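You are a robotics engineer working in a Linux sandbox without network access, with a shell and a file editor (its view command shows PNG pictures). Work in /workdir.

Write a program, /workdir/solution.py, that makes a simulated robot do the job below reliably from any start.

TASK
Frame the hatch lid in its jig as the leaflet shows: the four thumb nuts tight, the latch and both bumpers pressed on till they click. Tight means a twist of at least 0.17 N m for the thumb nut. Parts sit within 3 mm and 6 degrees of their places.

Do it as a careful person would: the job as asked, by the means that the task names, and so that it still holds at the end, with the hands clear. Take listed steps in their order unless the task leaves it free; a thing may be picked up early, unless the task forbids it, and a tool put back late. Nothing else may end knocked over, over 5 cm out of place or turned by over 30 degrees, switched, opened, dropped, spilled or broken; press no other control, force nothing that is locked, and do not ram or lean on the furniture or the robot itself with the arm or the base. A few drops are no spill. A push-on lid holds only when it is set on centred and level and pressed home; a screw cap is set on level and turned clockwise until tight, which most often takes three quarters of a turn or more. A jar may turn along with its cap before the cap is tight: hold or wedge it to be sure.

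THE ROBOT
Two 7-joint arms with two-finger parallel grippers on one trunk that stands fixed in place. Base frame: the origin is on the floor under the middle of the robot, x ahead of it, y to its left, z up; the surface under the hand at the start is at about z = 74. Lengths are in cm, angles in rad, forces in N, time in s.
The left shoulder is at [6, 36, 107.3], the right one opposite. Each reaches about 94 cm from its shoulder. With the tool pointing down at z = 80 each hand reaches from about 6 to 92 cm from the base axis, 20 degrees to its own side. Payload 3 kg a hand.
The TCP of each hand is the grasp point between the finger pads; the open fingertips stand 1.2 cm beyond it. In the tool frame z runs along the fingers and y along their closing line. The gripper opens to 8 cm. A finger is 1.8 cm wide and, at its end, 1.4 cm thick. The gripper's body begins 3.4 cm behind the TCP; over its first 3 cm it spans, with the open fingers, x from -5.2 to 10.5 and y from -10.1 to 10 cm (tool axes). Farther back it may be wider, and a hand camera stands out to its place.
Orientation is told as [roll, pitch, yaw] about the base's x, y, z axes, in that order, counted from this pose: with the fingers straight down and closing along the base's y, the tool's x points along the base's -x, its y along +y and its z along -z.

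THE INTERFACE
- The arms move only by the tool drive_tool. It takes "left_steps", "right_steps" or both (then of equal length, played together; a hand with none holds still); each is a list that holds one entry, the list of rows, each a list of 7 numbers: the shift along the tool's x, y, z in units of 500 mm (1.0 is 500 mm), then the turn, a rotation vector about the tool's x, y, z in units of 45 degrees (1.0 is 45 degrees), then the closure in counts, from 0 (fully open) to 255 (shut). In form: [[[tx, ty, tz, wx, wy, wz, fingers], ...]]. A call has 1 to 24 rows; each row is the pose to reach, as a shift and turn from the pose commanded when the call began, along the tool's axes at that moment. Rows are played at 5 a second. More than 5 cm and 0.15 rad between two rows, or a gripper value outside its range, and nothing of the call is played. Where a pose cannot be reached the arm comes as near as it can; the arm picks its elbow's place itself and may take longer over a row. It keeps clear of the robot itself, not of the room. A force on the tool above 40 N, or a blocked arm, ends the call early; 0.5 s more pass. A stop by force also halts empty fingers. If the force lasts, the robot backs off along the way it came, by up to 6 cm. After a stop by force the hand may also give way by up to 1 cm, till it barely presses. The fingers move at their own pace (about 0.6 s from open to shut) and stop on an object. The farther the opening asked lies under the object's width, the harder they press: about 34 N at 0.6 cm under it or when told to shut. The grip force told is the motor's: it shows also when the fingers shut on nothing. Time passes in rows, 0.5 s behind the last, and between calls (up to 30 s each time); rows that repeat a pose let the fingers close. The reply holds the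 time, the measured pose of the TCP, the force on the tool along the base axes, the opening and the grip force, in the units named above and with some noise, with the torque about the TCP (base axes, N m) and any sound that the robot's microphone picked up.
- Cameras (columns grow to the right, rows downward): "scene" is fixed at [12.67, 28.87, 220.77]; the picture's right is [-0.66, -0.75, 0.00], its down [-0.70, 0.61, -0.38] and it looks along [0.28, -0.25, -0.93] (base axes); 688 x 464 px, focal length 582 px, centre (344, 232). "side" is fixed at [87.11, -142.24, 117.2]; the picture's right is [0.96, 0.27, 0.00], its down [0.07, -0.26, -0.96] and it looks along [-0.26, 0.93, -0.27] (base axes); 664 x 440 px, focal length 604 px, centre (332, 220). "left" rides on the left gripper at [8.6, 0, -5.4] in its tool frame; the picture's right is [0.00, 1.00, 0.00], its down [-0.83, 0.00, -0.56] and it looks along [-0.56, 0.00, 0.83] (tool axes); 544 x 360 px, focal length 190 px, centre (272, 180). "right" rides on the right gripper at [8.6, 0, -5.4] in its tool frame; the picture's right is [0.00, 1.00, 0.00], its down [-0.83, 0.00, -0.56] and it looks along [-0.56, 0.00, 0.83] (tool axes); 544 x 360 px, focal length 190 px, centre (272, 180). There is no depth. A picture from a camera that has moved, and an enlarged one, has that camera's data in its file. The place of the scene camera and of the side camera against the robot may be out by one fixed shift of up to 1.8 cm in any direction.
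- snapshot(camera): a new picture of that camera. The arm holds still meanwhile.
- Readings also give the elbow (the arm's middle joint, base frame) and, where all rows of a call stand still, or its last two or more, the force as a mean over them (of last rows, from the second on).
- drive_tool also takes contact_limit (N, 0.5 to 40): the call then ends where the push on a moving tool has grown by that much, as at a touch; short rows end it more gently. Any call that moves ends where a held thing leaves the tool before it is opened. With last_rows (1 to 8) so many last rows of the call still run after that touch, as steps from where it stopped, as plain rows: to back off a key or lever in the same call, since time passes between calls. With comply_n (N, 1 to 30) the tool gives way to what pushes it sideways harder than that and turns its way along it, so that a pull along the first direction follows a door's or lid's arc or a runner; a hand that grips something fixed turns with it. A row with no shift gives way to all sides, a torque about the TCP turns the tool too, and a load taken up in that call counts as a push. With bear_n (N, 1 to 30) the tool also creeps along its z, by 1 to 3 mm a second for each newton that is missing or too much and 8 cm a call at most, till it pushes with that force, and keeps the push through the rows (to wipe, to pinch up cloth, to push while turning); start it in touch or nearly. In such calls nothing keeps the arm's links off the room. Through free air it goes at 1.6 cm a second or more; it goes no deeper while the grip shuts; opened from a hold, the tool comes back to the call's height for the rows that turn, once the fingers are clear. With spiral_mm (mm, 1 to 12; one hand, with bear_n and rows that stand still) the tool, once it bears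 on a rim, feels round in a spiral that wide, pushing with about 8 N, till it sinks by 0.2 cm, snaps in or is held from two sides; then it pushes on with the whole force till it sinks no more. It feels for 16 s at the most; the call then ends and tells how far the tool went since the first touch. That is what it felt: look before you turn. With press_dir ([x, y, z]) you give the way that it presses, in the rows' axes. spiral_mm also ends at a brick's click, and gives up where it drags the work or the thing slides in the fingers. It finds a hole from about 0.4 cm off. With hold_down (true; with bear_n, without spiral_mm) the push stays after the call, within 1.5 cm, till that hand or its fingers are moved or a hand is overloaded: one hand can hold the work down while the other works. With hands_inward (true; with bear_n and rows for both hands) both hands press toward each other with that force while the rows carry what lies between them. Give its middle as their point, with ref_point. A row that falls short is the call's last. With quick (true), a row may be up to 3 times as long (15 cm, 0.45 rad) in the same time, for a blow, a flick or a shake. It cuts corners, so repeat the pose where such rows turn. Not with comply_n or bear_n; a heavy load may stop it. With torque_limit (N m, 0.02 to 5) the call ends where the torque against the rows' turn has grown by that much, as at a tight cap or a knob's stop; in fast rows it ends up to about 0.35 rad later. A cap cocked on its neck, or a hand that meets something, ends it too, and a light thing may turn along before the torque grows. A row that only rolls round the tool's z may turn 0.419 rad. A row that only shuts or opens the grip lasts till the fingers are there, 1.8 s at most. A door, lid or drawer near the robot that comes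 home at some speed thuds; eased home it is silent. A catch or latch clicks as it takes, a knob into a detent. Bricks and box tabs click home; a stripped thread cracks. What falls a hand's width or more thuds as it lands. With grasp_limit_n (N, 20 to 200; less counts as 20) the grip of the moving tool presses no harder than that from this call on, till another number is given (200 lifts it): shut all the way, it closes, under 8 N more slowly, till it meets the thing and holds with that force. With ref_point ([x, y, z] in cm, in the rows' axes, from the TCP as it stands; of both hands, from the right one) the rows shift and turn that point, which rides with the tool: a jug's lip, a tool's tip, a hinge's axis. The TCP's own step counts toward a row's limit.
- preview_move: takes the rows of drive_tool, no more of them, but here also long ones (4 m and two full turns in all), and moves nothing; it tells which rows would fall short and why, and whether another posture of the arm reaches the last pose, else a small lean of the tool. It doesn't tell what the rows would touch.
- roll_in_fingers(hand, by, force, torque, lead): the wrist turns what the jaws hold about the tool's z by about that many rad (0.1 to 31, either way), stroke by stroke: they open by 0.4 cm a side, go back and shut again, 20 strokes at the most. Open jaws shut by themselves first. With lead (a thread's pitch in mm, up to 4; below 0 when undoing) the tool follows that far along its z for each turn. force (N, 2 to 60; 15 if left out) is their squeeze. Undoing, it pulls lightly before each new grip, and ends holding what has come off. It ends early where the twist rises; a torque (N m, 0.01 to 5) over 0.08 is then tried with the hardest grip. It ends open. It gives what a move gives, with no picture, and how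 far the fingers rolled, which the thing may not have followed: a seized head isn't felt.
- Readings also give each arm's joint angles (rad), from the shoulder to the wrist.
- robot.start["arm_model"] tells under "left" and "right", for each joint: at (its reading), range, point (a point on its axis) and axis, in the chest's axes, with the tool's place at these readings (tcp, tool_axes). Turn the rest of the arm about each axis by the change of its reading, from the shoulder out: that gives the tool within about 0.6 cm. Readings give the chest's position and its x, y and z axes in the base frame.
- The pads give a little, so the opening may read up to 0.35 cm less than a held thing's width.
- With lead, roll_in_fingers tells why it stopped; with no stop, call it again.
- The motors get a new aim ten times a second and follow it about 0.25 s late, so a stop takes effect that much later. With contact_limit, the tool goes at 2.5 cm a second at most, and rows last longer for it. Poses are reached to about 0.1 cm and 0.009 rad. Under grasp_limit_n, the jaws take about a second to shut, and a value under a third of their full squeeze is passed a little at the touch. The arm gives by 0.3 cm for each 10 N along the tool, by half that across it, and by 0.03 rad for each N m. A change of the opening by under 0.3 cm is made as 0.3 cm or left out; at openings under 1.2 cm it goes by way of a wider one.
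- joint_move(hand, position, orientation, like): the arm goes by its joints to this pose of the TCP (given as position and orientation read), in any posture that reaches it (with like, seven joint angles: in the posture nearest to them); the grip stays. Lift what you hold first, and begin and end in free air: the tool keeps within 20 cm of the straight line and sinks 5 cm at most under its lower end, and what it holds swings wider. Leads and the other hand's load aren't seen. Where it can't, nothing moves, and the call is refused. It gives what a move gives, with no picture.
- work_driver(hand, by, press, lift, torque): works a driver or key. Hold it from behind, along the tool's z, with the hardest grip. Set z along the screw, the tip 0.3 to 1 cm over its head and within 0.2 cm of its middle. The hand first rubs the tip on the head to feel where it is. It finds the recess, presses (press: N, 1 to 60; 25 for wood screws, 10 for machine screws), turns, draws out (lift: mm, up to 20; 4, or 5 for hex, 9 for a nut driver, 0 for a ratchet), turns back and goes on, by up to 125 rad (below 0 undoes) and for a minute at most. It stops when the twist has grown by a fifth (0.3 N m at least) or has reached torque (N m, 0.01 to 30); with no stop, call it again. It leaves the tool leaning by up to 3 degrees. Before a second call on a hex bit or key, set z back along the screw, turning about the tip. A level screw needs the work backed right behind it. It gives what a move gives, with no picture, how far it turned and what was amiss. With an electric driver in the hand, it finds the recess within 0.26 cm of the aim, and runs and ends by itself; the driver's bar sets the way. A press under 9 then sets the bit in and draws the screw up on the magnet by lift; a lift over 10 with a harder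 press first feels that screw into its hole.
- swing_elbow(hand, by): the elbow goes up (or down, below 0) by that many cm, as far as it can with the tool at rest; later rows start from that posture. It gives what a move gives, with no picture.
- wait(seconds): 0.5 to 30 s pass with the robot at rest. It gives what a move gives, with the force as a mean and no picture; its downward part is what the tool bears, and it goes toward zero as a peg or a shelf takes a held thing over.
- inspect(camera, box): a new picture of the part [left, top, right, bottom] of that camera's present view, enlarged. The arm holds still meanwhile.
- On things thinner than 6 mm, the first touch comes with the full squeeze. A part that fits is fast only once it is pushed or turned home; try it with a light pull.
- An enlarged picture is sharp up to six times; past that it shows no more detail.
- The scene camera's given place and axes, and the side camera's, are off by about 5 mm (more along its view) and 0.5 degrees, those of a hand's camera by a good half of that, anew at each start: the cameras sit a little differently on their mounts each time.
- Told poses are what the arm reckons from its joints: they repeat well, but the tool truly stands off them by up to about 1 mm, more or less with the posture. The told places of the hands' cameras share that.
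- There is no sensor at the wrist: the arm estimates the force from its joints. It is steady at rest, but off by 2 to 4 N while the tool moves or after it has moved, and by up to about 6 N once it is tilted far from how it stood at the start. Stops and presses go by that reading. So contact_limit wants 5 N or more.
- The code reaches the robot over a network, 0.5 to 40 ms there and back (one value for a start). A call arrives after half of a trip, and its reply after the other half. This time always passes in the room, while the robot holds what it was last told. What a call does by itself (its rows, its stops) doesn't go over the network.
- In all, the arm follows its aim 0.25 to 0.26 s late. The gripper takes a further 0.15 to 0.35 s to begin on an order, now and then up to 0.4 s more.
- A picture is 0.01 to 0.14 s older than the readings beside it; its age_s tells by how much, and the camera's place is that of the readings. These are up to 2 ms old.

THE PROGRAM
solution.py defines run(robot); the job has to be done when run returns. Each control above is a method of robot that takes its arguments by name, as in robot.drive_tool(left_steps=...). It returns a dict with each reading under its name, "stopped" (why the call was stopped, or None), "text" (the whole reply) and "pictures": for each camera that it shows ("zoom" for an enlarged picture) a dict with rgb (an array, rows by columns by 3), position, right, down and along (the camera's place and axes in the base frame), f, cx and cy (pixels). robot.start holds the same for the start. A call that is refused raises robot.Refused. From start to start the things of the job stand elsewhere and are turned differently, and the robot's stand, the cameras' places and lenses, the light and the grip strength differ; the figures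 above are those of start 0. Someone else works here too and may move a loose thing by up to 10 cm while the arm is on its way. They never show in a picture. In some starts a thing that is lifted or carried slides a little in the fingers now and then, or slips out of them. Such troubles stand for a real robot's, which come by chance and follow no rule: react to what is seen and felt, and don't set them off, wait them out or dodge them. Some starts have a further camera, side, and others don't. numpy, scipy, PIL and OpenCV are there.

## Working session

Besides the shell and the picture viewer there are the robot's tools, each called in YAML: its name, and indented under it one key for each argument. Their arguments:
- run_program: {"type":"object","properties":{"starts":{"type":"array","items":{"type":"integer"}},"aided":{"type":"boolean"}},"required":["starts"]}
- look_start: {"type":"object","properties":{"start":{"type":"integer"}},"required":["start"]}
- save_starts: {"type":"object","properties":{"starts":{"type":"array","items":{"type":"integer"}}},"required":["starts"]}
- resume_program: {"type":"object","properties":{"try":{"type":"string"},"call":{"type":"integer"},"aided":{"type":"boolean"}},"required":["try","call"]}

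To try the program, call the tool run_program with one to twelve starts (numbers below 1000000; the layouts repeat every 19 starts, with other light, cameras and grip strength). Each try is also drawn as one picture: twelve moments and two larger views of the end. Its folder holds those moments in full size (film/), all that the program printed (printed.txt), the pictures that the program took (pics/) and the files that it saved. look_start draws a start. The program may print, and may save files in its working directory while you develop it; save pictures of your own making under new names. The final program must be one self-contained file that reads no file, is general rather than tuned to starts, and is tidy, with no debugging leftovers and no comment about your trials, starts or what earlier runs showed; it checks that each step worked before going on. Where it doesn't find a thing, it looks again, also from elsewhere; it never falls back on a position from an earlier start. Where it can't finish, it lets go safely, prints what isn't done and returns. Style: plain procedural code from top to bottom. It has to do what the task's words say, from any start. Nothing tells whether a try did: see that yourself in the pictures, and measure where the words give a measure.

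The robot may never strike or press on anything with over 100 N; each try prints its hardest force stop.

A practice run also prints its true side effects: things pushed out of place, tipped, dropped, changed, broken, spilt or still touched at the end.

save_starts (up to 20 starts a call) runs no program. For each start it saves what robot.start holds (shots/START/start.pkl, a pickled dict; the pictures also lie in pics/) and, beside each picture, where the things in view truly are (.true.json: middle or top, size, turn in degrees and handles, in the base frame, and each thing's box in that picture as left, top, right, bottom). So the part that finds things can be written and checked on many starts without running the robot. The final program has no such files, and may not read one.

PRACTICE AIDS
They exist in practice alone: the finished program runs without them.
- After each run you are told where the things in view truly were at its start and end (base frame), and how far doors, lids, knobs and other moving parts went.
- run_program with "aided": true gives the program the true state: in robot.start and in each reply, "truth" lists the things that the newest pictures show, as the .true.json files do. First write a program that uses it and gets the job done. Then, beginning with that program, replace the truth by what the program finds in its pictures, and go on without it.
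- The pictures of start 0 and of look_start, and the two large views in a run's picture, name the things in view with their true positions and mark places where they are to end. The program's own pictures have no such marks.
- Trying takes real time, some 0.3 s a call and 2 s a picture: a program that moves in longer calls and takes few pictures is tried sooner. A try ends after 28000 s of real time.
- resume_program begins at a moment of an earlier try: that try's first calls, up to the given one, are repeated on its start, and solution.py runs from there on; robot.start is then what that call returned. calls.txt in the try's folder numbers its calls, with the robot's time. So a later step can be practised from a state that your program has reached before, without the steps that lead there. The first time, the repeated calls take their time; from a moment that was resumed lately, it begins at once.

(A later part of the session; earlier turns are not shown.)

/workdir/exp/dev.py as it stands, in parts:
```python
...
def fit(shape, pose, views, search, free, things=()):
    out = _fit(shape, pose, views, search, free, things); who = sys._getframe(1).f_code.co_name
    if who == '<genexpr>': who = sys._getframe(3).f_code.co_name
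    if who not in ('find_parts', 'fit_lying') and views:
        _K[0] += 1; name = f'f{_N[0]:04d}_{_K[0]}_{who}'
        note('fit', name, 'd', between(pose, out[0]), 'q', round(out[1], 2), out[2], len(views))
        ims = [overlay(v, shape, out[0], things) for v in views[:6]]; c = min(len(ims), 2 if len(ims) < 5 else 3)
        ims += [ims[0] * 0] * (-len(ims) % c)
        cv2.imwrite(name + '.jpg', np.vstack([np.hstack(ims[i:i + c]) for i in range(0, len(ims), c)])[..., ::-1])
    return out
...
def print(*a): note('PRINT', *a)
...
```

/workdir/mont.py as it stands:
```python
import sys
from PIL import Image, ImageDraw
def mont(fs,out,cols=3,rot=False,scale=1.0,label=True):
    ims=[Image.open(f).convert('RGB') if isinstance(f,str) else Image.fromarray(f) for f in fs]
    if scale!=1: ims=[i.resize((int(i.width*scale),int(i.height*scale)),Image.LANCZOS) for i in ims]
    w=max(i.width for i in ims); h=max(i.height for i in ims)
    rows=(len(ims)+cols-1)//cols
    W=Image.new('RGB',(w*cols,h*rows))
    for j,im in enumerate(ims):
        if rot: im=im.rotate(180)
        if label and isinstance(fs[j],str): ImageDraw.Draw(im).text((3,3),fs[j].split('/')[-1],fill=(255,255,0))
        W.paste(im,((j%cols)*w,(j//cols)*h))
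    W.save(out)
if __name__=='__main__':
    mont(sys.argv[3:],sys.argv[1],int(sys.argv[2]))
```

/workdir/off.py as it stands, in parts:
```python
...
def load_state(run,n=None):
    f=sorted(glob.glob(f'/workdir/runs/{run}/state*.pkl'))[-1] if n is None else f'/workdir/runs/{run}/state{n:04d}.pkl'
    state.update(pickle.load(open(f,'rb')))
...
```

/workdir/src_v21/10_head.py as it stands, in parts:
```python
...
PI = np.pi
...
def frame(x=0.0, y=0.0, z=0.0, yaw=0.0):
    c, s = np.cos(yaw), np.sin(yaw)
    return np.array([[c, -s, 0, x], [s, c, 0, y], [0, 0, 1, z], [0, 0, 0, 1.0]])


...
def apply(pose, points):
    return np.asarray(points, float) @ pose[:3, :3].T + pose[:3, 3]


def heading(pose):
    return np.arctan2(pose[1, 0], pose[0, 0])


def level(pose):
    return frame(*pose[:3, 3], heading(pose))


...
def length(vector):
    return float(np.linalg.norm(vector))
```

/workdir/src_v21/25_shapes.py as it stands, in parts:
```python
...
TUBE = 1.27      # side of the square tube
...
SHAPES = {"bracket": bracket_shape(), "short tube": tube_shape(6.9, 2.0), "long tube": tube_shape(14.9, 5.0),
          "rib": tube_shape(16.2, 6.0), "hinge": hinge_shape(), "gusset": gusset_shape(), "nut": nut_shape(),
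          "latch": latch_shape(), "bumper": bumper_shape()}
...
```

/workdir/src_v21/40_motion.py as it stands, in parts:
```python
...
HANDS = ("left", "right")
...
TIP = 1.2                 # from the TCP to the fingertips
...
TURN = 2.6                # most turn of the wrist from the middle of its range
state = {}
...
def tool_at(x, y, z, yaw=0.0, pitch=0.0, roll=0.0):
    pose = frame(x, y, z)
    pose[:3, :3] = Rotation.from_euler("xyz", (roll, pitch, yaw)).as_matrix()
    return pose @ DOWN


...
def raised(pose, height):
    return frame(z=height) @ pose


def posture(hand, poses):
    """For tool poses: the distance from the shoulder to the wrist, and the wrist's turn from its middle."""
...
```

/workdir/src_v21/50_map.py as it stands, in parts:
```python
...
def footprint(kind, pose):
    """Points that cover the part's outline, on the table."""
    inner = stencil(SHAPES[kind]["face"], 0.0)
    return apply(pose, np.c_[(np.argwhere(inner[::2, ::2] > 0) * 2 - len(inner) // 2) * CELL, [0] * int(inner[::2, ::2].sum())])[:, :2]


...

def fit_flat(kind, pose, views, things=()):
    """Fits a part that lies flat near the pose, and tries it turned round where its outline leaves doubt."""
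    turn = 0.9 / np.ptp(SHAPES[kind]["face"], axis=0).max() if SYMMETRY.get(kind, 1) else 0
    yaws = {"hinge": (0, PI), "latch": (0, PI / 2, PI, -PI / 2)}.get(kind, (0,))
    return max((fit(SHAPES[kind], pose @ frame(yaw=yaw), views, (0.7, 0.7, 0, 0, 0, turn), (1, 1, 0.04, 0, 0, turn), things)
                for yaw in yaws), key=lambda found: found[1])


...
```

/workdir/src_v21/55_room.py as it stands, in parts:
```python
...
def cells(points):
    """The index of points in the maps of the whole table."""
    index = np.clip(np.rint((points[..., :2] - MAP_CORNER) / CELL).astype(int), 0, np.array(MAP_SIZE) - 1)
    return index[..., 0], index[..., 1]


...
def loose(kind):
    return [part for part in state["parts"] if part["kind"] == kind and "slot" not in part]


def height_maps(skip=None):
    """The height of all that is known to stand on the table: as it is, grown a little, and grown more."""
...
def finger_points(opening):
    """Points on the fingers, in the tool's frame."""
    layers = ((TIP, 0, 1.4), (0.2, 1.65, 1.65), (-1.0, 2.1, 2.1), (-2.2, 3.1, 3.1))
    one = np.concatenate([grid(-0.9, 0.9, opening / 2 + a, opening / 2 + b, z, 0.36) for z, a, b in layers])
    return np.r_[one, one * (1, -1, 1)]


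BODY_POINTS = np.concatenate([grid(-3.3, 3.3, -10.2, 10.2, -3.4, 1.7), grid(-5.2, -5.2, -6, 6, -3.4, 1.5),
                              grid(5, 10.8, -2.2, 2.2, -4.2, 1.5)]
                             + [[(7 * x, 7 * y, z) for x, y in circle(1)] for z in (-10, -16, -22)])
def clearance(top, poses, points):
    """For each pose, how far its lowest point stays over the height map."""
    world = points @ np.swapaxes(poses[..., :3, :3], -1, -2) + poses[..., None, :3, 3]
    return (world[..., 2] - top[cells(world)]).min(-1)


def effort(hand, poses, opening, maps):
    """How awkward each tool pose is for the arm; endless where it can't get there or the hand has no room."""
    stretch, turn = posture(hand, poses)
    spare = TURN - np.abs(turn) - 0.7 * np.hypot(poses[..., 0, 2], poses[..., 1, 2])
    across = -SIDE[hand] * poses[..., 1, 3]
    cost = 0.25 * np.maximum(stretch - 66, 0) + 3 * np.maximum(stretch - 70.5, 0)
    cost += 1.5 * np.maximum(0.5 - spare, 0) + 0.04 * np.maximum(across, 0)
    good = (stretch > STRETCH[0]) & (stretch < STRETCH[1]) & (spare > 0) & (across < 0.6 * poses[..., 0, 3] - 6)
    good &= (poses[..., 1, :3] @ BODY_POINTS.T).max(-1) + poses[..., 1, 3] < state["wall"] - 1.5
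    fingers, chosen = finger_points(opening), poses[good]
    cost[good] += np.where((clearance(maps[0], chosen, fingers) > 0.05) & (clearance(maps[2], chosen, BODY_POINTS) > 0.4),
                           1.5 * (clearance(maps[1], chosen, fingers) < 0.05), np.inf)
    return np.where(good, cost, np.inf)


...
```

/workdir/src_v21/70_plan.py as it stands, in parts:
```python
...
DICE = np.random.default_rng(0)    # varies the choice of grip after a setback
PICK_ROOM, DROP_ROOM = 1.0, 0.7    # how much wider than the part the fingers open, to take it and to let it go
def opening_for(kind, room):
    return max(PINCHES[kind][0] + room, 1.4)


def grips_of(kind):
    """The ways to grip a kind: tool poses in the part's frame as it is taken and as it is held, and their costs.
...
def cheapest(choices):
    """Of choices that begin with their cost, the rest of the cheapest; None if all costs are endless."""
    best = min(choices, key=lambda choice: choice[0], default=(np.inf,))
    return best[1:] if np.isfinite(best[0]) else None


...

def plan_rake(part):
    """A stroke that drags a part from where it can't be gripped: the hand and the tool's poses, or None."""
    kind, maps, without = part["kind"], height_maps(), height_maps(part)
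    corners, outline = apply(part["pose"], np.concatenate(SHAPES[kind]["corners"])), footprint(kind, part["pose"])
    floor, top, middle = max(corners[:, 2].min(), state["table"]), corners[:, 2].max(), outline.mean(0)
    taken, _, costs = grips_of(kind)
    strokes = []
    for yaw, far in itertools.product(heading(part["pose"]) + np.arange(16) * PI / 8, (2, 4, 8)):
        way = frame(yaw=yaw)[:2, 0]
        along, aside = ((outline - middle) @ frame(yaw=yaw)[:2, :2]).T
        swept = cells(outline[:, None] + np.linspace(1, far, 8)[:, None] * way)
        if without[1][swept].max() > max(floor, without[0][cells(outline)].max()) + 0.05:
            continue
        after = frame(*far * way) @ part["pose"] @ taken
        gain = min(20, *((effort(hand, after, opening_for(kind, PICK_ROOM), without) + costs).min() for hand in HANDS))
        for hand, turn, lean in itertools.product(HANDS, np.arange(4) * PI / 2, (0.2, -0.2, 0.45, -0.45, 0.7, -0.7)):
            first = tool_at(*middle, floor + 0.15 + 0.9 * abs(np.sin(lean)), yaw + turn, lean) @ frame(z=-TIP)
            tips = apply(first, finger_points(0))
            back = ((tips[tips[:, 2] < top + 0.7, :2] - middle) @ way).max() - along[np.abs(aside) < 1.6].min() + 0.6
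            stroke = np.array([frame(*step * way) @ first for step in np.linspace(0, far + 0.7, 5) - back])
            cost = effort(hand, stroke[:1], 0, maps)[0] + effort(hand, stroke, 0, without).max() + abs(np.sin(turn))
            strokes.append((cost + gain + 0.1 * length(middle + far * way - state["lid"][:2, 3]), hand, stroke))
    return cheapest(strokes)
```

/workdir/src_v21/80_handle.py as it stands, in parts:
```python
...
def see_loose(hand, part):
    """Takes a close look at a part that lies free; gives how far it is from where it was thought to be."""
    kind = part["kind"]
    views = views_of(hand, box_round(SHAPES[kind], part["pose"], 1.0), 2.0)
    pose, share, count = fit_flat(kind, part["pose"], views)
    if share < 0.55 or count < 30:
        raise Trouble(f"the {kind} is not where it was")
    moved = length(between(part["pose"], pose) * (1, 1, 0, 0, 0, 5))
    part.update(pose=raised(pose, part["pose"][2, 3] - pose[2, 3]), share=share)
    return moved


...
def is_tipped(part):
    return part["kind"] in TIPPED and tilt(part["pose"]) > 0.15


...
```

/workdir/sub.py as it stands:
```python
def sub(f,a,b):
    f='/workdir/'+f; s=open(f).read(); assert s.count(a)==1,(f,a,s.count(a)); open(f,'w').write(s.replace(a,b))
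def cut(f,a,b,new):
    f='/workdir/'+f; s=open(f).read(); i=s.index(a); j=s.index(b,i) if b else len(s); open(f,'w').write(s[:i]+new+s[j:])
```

```bash
cd /workdir && cat sub.py && python3 - <<'EOF'
s=open('src/70_plan.py').read()
i=s.index('def plan_rake(part):')
s=s[:i]+'''def pushed(kind, contact, way, far):
    """How a part slides and turns, cm by cm and in its own frame, when a point of its outline is pushed straight on."""
    points = footprint(kind, np.eye(4))
    middle, spread, poses = points.mean(0), points.var(0).sum(), [np.eye(4)]
    arm = np.array([middle[1] - contact[1], contact[0] - middle[0]])
    while len(poses) <= far and abs(heading(poses[-1])) < 0.6:
        slid = np.linalg.solve(np.eye(2) + np.outer(arm, arm) / spread, way @ poses[-1][:2, :2])
        poses.append(poses[-1] @ frame(*middle + slid, 0, arm @ slid / spread) @ frame(*-middle))
    return poses


def plan_rake(part):
    """A stroke that pushes a part from where it can't be gripped: the hand and the tool's poses, or None."""
    kind, maps, without = part["kind"], height_maps(), height_maps(part)
    corners, face = apply(part["pose"], np.concatenate(SHAPES[kind]["corners"])), np.array(SHAPES[kind]["face"])
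    x, y = corners.mean(0)[:2] if is_tipped(part) else part["pose"][:2, 3]
    pose = frame(x, y, max(corners[:, 2].min(), state["table"]), heading(part["pose"]))
    ground = max(pose[2, 3], without[0][cells(footprint(kind, pose))].max())
    (taken, _, costs), pushers, strokes = grips_of(kind), [], []
    for turn, lean in itertools.product(np.arange(4) * PI / 2, (0, 0.2, -0.2, 0.45, -0.45, 0.7, -0.7)):
        pusher = tool_at(0, 0, 0.15 + 0.9 * abs(np.sin(lean)), turn, lean) @ frame(z=-TIP)
        tips = apply(pusher, finger_points(0))
        pushers.append(frame(-tips[tips[:, 2] < np.ptp(corners[:, 2]) + 0.3, 0].max() - 0.7) @ pusher)
    for edge, corner in zip(np.roll(face, -1, 0) - face, face):
        for contact in corner + np.outer((0.08, 0.3, 0.5, 0.7, 0.92) if length(edge) > 4 else (0.5,), edge):
            inward = frame(*contact, 0, np.arctan2(edge[0], -edge[1]))
            for far, moved in list(enumerate(pushed(kind, contact, inward[:2, 0], 8)))[1:]:
                after = pose @ moved
                if without[1][cells(footprint(kind, after))].max() > ground + 0.05:
                    break
                gain = min(20, *((effort(hand, after @ taken, opening_for(kind, PICK_ROOM), without) + costs).min() for hand in HANDS))
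                gain += 0.2 * length(footprint(kind, after).mean(0) - state["lid"][:2, 3]) + 2 / far
                ways = pose @ inward @ np.array([[frame(step) @ pusher for step in np.linspace(0, far + 0.8, 5)] for pusher in pushers])
                for hand in HANDS:
                    cost = effort(hand, ways[:, 0], 0, maps) + effort(hand, ways, 0, without).max(1) + 1 + ways[:, 0, 2, 2]
                    strokes.append((gain + cost.min() + min(state["setbacks"], 3) * DICE.random(), hand, ways[cost.argmin()]))
    return cheapest(strokes)
'''
open('src/70_plan.py','w').write(s)
EOF
cat > t_rake.py <<'EOF'
from off import *
for run,n in [a.split(':') for a in sys.argv[1:]]:
    load_state(run,int(n)); state['setbacks']=0
    part=loose('rib')[0]; t=time.time(); h,s=plan_rake(part)
    L=state['leaflet']
    print(run,part['pose'][:2,3].round(1),round(heading(part['pose']),2),'leaflet',L[:2,3].round(1),round(heading(L),2),h,s[0][:3,3].round(1),s[-1][:3,3].round(1),s[0][:3,2].round(2),s[0][:3,0].round(2),round(time.time()-t,1))
    top=height_maps()[0]; im=np.uint8(np.clip((top-74)*80,0,255)); im=cv2.cvtColor(im,cv2.COLOR_GRAY2RGB)
    for k,col in((0,(0,255,0)),(-1,(255,0,0))):
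        p=apply(s[k],finger_points(0)); p=p[p[:,2]<75.3]; im[cells(p)]=col
    i,j=cells(part['pose'][:2,3]); Image.fromarray(im[i-60:i+60,j-80:j+80][::-1,::-1]).resize((640,480),0).save(f'/tmp/rake_{run}.png')
EOF
ls runs/021_start24/state* | tr '\n' ' ' | cut -c1-900; ls runs/021_start40/state03*
```

```text
def sub(f,a,b):
    f='/workdir/'+f; s=open(f).read(); assert s.count(a)==1,(f,a,s.count(a)); open(f,'w').write(s.replace(a,b))
def cut(f,a,b,new):
    f='/workdir/'+f; s=open(f).read(); i=s.index(a); j=s.index(b,i) if b else len(s); open(f,'w').write(s[:i]+new+s[j:])
runs/021_start24/state0089.pkl runs/021_start24/state0113.pkl runs/021_start24/state0133.pkl runs/021_start24/state0153.pkl runs/021_start24/state0167.pkl runs/021_start24/state0190.pkl runs/021_start24/state0216.pkl runs/021_start24/state0237.pkl runs/021_start24/state0266.pkl runs/021_start24/state0297.pkl runs/021_start24/state0330.pkl runs/021_start24/state0354.pkl runs/021_start24/state0376.pkl runs/021_start24/state0404.pkl runs/021_start24/state0447.pkl runs/021_start24/state0476.pkl runs/021_start24/state0505.pkl runs/021_start24/state0589.pkl runs/021_start24/state0667.pkl runs/021_start24/state0746.pkl runs/021_start24/state0826.pkl runs/021_start24/state0849.pkl runs/021_start24/state0877.pkl runs/021_start24/state0900.pkl 
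runs/021_start40/state0312.pkl
runs/021_start40/state0341.pkl
runs/021_start40/state0365.pkl
runs/021_start40/state0385.pkl
```

```bash
cd /workdir && python3 t_rake.py 021_start24:330 021_start40:341 && python3 -c "
from PIL import Image
a,b=Image.open('/tmp/rake_021_start24.png'),Image.open('/tmp/rake_021_start40.png'); W=Image.new('RGB',(1280,480)); W.paste(a,(0,0)); W.paste(b,(640,0)); W.resize((960,360)).save('/tmp/m.png')"
```

```text
021_start24 [83.  -7.9] 1.29 leaflet [88.5 -0.2] 0.03 right [ 79.9 -17.9  75.5] [ 80.9 -14.3  75.5] [ 0.19 -0.06 -0.98] [-0.94  0.27 -0.2 ] 0.2
021_start40 [ 89.4 -18.9] 1.72 leaflet [97.   4.9] -0.0 right [ 87.8 -26.   75.6] [ 90.5 -25.6  75.6] [ 0.43  0.06 -0.9 ] [-0.89 -0.13 -0.43] 0.3
```

View /tmp/m.png

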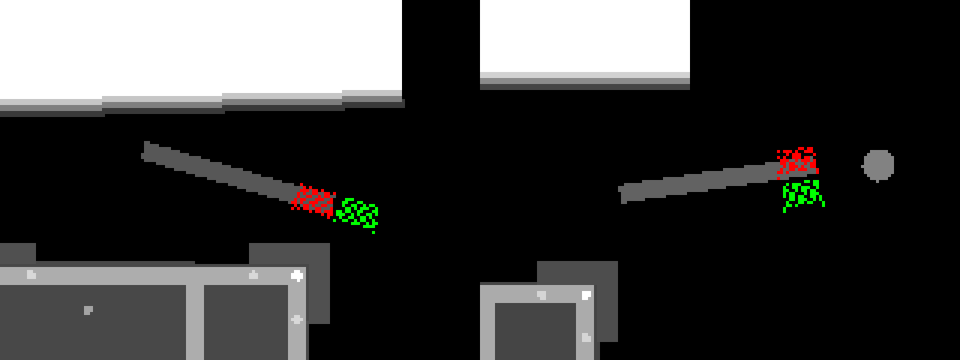

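```bash
cd /workdir && cat > t_b.py <<'EOF'
from off import *
for run,n in (('021_start24',330),('021_start40',341)):
    load_state(run,n); state['setbacks']=0; part=loose('rib')[0]; kind='rib'
    maps,without=height_maps(),height_maps(part); pose=level(part['pose']); taken,_,costs=grips_of(kind)
    print(run, state['shoulder']['right'], state['lid'][:2,3].round(1))
    for s in (-7.5,-6.8,-3.2,0,3.2,6.8):
      for side in (1,-1):
        contact=np.array([s,-side*TUBE/2]); inward=frame(*contact,0,side*PI/2)
        if (pose@inward)[0,0]>0: continue
        out=[]
        for far,moved in list(enumerate(pushed(kind,contact,inward[:2,0],8)))[1:]:
            after=pose@moved
            out.append((round(float(min((effort(h,after@taken,2.27,without)+costs).min() for h in HANDS)),1), bool(without[1][cells(footprint(kind, after))].max()>74.1)))
        row=[]
        for lean in (0,.2,-.2,.45,-.45,.55,-.55,.7,-.7):
          for turn in (0,PI):
            p=tool_at(0,0,.15+.9*abs(np.sin(lean)),turn,lean)@frame(z=-TIP); tips=apply(p,finger_points(0)); p=frame(-tips[tips[:,2]<1.57,0].max()-.7)@p
            w=(pose@inward@p)[None]; st,tu=posture('right',w)
            if w[0,0,2]>-.01: row.append((lean,round(turn),round(st[0],1),round(tu[0],1),round(float(clearance(maps[0],w,finger_points(0))[0]),2),round(float(clearance(maps[2],w,BODY_POINTS)[0]),1)))
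        if s in(-6.8,0): print(s,out); print('   ',[tuple(map(float,r)) for r in row])
EOF
python3 t_b.py
```

```text
021_start24 [  6.   -35.99 107.31] [66.  0.]
-6.8 [(inf, False), (inf, False), (2.6, True), (2.2, True), (2.1, True), (1.6, True), (1.4, True)]
    [(0.0, 0.0, 72.2, 1.8, -0.03, -6.8), (0.0, 3.0, 72.2, -1.3, -0.03, 0.3), (0.2, 0.0, 69.1, 1.8, -0.03, -2.8), (-0.2, 3.0, 69.1, -1.4, -0.03, 0.1), (0.45, 0.0, 66.2, 1.7, -0.03, 1.2), (-0.45, 3.0, 66.2, -1.4, -0.03, -2.2), (0.55, 0.0, 65.3, 1.7, -0.03, 0.6), (-0.55, 3.0, 65.3, -1.5, -0.03, -3.3), (0.7, 0.0, 64.4, 1.6, -0.03, -0.3), (-0.7, 3.0, 64.4, -1.6, -0.03, -5.0)]
0 [(inf, False), (inf, False), (inf, True), (1.5, True), (3.9, True), (inf, True), (inf, True), (inf, True)]
    [(0.0, 0.0, 75.9, 1.7, -0.03, -10.3), (0.0, 3.0, 75.9, -1.4, -0.03, -3.2), (0.2, 0.0, 72.9, 1.7, -0.03, -5.5), (-0.2, 3.0, 72.9, -1.4, -0.03, -1.2), (0.45, 0.0, 70.1, 1.6, -0.03, -0.5), (-0.45, 3.0, 70.1, -1.5, -0.03, -1.6), (0.55, 0.0, 69.2, 1.6, -0.03, 0.6), (-0.55, 3.0, 69.2, -1.6, -0.03, -2.8), (0.7, 0.0, 68.3, 1.5, -0.03, -0.3), (-0.7, 3.0, 68.3, -1.6, -0.03, -4.4)]
021_start40 [  6.01 -36.   107.3 ] [70.9  5. ]
-6.8 [(inf, False), (7.6, False), (6.2, False), (5.8, False), (4.8, False), (3.9, False), (3.1, False)]
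    [(0.0, 0.0, 79.3, 2.4, 0.14, 3.1), (0.0, 3.0, 79.3, -0.8, 0.14, 3.1), (0.2, 0.0, 75.6, 2.4, 0.14, 2.5), (-0.2, 3.0, 75.6, -0.8, 0.14, 2.5), (0.45, 0.0, 72.2, 2.4, 0.14, 1.6), (-0.45, 3.0, 72.2, -0.8, 0.14, 0.7), (0.55, 0.0, 71.2, 2.4, 0.14, 1.1), (-0.55, 3.0, 71.2, -0.8, 0.14, -0.4), (0.7, 0.0, 70.2, 2.4, 0.14, 0.5), (-0.7, 3.0, 70.2, -0.7, 0.14, -2.1)]
0 [(inf, False), (5.2, False), (4.3, False), (3.5, False), (2.7, False), (2.5, False), (1.1, False), (0.8, False)]
    [(0.0, 0.0, 79.4, 2.3, 0.14, -5.9), (0.0, 3.0, 79.4, -0.8, 0.14, 3.0), (0.2, 0.0, 75.7, 2.3, 0.14, -1.9), (-0.2, 3.0, 75.7, -0.8, 0.14, 2.9), (0.45, 0.0, 72.3, 2.3, 0.14, 2.4), (-0.45, 3.0, 72.3, -0.9, 0.14, 0.7), (0.55, 0.0, 71.3, 2.3, 0.14, 1.8), (-0.55, 3.0, 71.3, -0.9, 0.14, -0.4), (0.7, 0.0, 70.3, 2.3, 0.14, 0.9), (-0.7, 3.0, 70.3, -0.9, 0.14, -2.1)]
```

```bash
cd /workdir && python3 - <<'EOF'
from sub import *
cut('src/70_plan.py','def plan_rake(part):',None,'''def pushers(height):
    """Tool poses whose closed fingertips stand on z = 0, just short of a wall of that height at x = 0."""
    poses = []
    for toward, lean, turn in itertools.product(np.arange(4) * PI / 2, (0, 0.2, 0.45, 0.7), np.arange(8) * PI / 4):
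        pose = tool_at(0, 0, 0, toward, lean) @ frame(yaw=turn)
        tips = apply(pose, finger_points(0))
        low = tips[tips[:, 2] < tips[:, 2].min() + height + 0.3]
        poses.append(frame(-low[:, 0].max() - 0.7, -low[:, 1].mean(), 0.15 - low[:, 2].min()) @ pose)
    return np.array(poses)


def plan_rake(part):
    """A stroke that pushes a part from where it can't be gripped: the hand and the tool's poses, or None."""
    kind, maps, without = part["kind"], height_maps(), height_maps(part)
    corners, face = apply(part["pose"], np.concatenate(SHAPES[kind]["corners"])), np.array(SHAPES[kind]["face"])
    x, y = corners.mean(0)[:2] if is_tipped(part) else part["pose"][:2, 3]
    pose = frame(x, y, max(corners[:, 2].min(), state["table"]), heading(part["pose"]))
    ground = max(pose[2, 3], without[0][cells(footprint(kind, pose))].max())
    (taken, _, costs), tools, strokes = grips_of(kind), pushers(np.ptp(corners[:, 2])), []
    contacts = [frame(*corner + share * edge, 0, np.arctan2(edge[0], -edge[1]))
                for corner, edge in zip(face, np.roll(face, -1, 0) - face)
                for share in ((0.08, 0.3, 0.5, 0.7, 0.92) if length(edge) > 4 else (0.5,))]
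    for contact, slant in itertools.product(contacts, (0, -0.4, 0.4)):
        way, starts = (contact @ frame(yaw=slant))[:2, 0], pose @ contact @ tools
        ways = np.array([frame(*(step + 0.8 * (step > 0)) * pose[:2, :2] @ way) @ starts for step in range(9)])
        tiring = np.array([effort(hand, starts, 0, maps) + np.maximum.accumulate(effort(hand, ways, 0, without))
                           for hand in HANDS]) + 2 * (1 + starts[:, 2, 2]) + abs(slant)
        for far, moved in list(enumerate(pushed(kind, contact[:2, 3], way, 8)))[1:]:
            under = footprint(kind, pose @ moved)
            rubbing = np.mean(without[0][cells(under)] > ground + 0.05)
            if rubbing > 0.05 or np.isinf(tiring[:, far].min()):
                break
            gripping = min((effort(hand, pose @ moved @ taken, opening_for(kind, PICK_ROOM), without) + costs).min() for hand in HANDS)
            cost = min(gripping, 20) + 0.2 * length(under.mean(0) - state["lid"][:2, 3]) + 60 * rubbing + 3 / far
            hand, best = np.unravel_index(tiring[:, far].argmin(), tiring[:, far].shape)
            cost += tiring[hand, far, best] + min(state["setbacks"], 3) * DICE.random()
            strokes.append((cost, HANDS[hand], ways[:far + 1, best]))
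    return cheapest(strokes)
''')
sub('src/55_room.py','''    spare = TURN - np.abs(turn) - 0.7 * np.hypot(poses[..., 0, 2], poses[..., 1, 2])
''','''    out, lean = poses[..., :2, 3] - state["shoulder"][hand][:2], poses[..., :2, 2]
    sideways = (out[..., 0] * lean[..., 1] - out[..., 1] * lean[..., 0]) / np.linalg.norm(out, axis=-1)
    spare = TURN - np.abs(turn) - 0.5 * np.abs(sideways) - 0.2 * np.linalg.norm(lean, axis=-1)
''')
EOF
python3 t_rake.py 021_start24:330 021_start40:341 && python3 -c "
from PIL import Image
a,b=Image.open('/tmp/rake_021_start24.png'),Image.open('/tmp/rake_021_start40.png'); W=Image.new('RGB',(1280,480)); W.paste(a,(0,0)); W.paste(b,(640,0)); W.resize((960,360)).save('/tmp/m.png')"
```

```text
021_start24 [83.  -7.9] 1.29 leaflet [88.5 -0.2] 0.03 right [ 79.9 -17.9  75.5] [ 79.4 -13.2  75.5] [ 0.19 -0.06 -0.98] [-0.94  0.27 -0.2 ] 0.4
021_start40 [ 89.4 -18.9] 1.72 leaflet [97.   4.9] -0.0 right [ 91.3 -18.6  75.6] [ 82.6 -19.9  75.6] [ 0.64  0.09 -0.76] [0.76 0.11 0.64] 0.4
```

View /tmp/m.png

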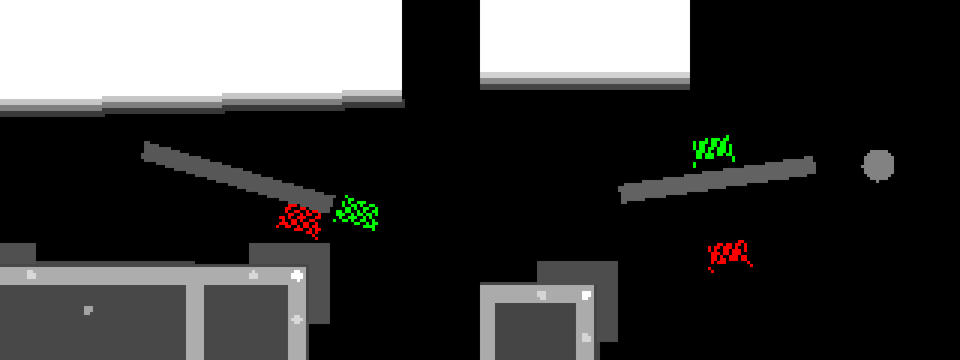

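```bash
cd /workdir && cat > t_b.py <<'EOF'
from off import *
load_state('021_start24',330); state['setbacks']=0; part=loose('rib')[0]
_c=cheapest
def cheapest(ch):
    for c,h,w in sorted(ch,key=lambda c:c[0])[:8]: print(round(c,1),h,w[0][:3,3].round(1),w[-1][:3,3].round(1),w[0][:3,2].round(2))
    return _c(ch)
plan_rake(part)
EOF
python3 t_b.py
```

```text
(no output)
```

```bash
cd /workdir && cat > t_b.py <<'EOF'
from off import *
import off
load_state('021_start24',330); state['setbacks']=0; part=loose('rib')[0]
_c=cheapest
def ch(ch):
    for c,h,w in sorted(ch,key=lambda c:c[0])[:10]: print(round(c,1),h,w[0][:3,3].round(1),w[-1][:3,3].round(1),w[0][:3,2].round(2))
    return _c(ch)
off.cheapest=ch
plan_rake(part)
maps,without=height_maps(),height_maps(part); pose=frame(*part['pose'][:2,3],state['table'],heading(part['pose']))
tools=pushers(TUBE); c=frame(-6.8,-TUBE/2,0,PI/2); st=pose@c@tools
e=effort('right',st,0,maps); print(np.sort(e)[:4], st[e.argmin()][:3,2:].T.round(2))
for sl in(0,.4,-.4):
  way=(c@frame(yaw=sl))[:2,0]
  print(sl,[(round(float(np.mean(without[0][cells(footprint('rib',pose@m))]>74.1)),2),round(float((effort('right',pose@m@grips_of('rib')[0],2.27,without)+grips_of('rib')[2]).min()),1), round(float(effort('right',(frame(*(k+.8)*pose[:2,:2]@way)@st[e.argmin()])[None],0,without)[0]),1)) for k,m in enumerate(pushed('rib',c[:2,3],way,6))])
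EOF
python3 t_b.py
```

```text
10.2 right [ 79.9 -17.9  75.5] [ 79.4 -13.2  75.5] [ 0.19 -0.06 -0.98]
10.4 right [ 79.9 -17.9  75.5] [ 79.5 -14.2  75.5] [ 0.19 -0.06 -0.98]
10.9 right [ 79.9 -17.9  75.5] [ 79.2 -12.2  75.5] [ 0.19 -0.06 -0.98]
11.0 right [ 79.9 -17.9  75.5] [ 79.6 -15.1  75.5] [ 0.19 -0.06 -0.98]
11.3 right [ 79.9 -18.3  75.9] [ 81.  -14.6  75.9] [ 0.12  0.42 -0.9 ]
11.3 right [ 83.2 -15.4  75.8] [ 79.5 -14.4  75.8] [ 0.12  0.42 -0.9 ]
11.9 right [ 83.2 -15.4  75.8] [ 80.2 -13.   75.8] [ 0.12  0.42 -0.9 ]
12.0 right [ 79.9 -18.3  75.9] [ 81.5 -12.7  75.9] [ 0.12  0.42 -0.9 ]
12.2 right [ 83.2 -15.4  75.8] [ 80.4 -15.8  75.8] [ 0.12  0.42 -0.9 ]
12.3 right [ 79.9 -17.9  75.5] [ 80.4 -16.2  75.5] [ 0.19 -0.06 -0.98]
[0.03278929 2.12052926 2.44265039 2.56792688] [[  0.42  -0.12  -0.9 ]
 [ 83.11 -15.05  75.62]]
0 [(0.0, 5.6, inf), (0.0, 4.5, inf), (0.0, 4.3, inf), (0.02, 2.6, inf), (0.1, 2.2, inf), (0.18, 2.1, inf), (0.24, 1.6, inf)]
0.4 [(0.0, 5.6, inf), (0.0, 4.5, inf), (0.0, 3.7, inf), (0.03, 2.5, inf), (0.11, 3.1, inf), (0.2, 1.7, inf), (0.26, 2.8, inf)]
-0.4 [(0.0, 5.6, inf), (0.0, 4.8, inf), (0.0, 4.4, inf), (0.0, 4.0, inf), (0.03, 4.0, inf), (0.09, 2.4, inf), (0.15, 2.3, inf)]
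```

```bash
cd /workdir && python3 - <<'EOF'
from sub import *
sub('src/50_map.py','''    return max((fit(SHAPES[kind], pose @ frame(yaw=yaw), views, (0.7, 0.7, 0, 0, 0, turn), (1, 1, 0.04, 0, 0, turn), things)
                for yaw in yaws), key=lambda found: found[1])
''','''    fits = [fit(SHAPES[kind], pose @ frame(yaw=yaw), views, (0.7, 0.7, 0, 0, 0, turn), (1, 1, 0.04, 0, 0, turn)) for yaw in yaws]
    best, share, count = max(fits, key=lambda found: found[1])
    return raised(best, pose[2, 3] - best[2, 3]), share, count
''')
sub('src/50_map.py','def fit_flat(kind, pose, views, things=()):','def fit_flat(kind, pose, views):')
sub('src/80_handle.py','''    part.update(pose=raised(pose, part["pose"][2, 3] - pose[2, 3]), share=share)
''','''    part.update(pose=pose, share=share)
''')
sub('exp/dev.py',"if who == '<genexpr>': who = sys._getframe(3).f_code.co_name","if who == '<listcomp>': who = sys._getframe(2).f_code.co_name\n    if who == 'fit_flat': who = sys._getframe(2 if sys._getframe(1).f_code.co_name == 'fit_flat' else 3).f_code.co_name")
EOF
python3 --version; ./build.sh exp/dev.py
```

```text
Python 3.13.15
```

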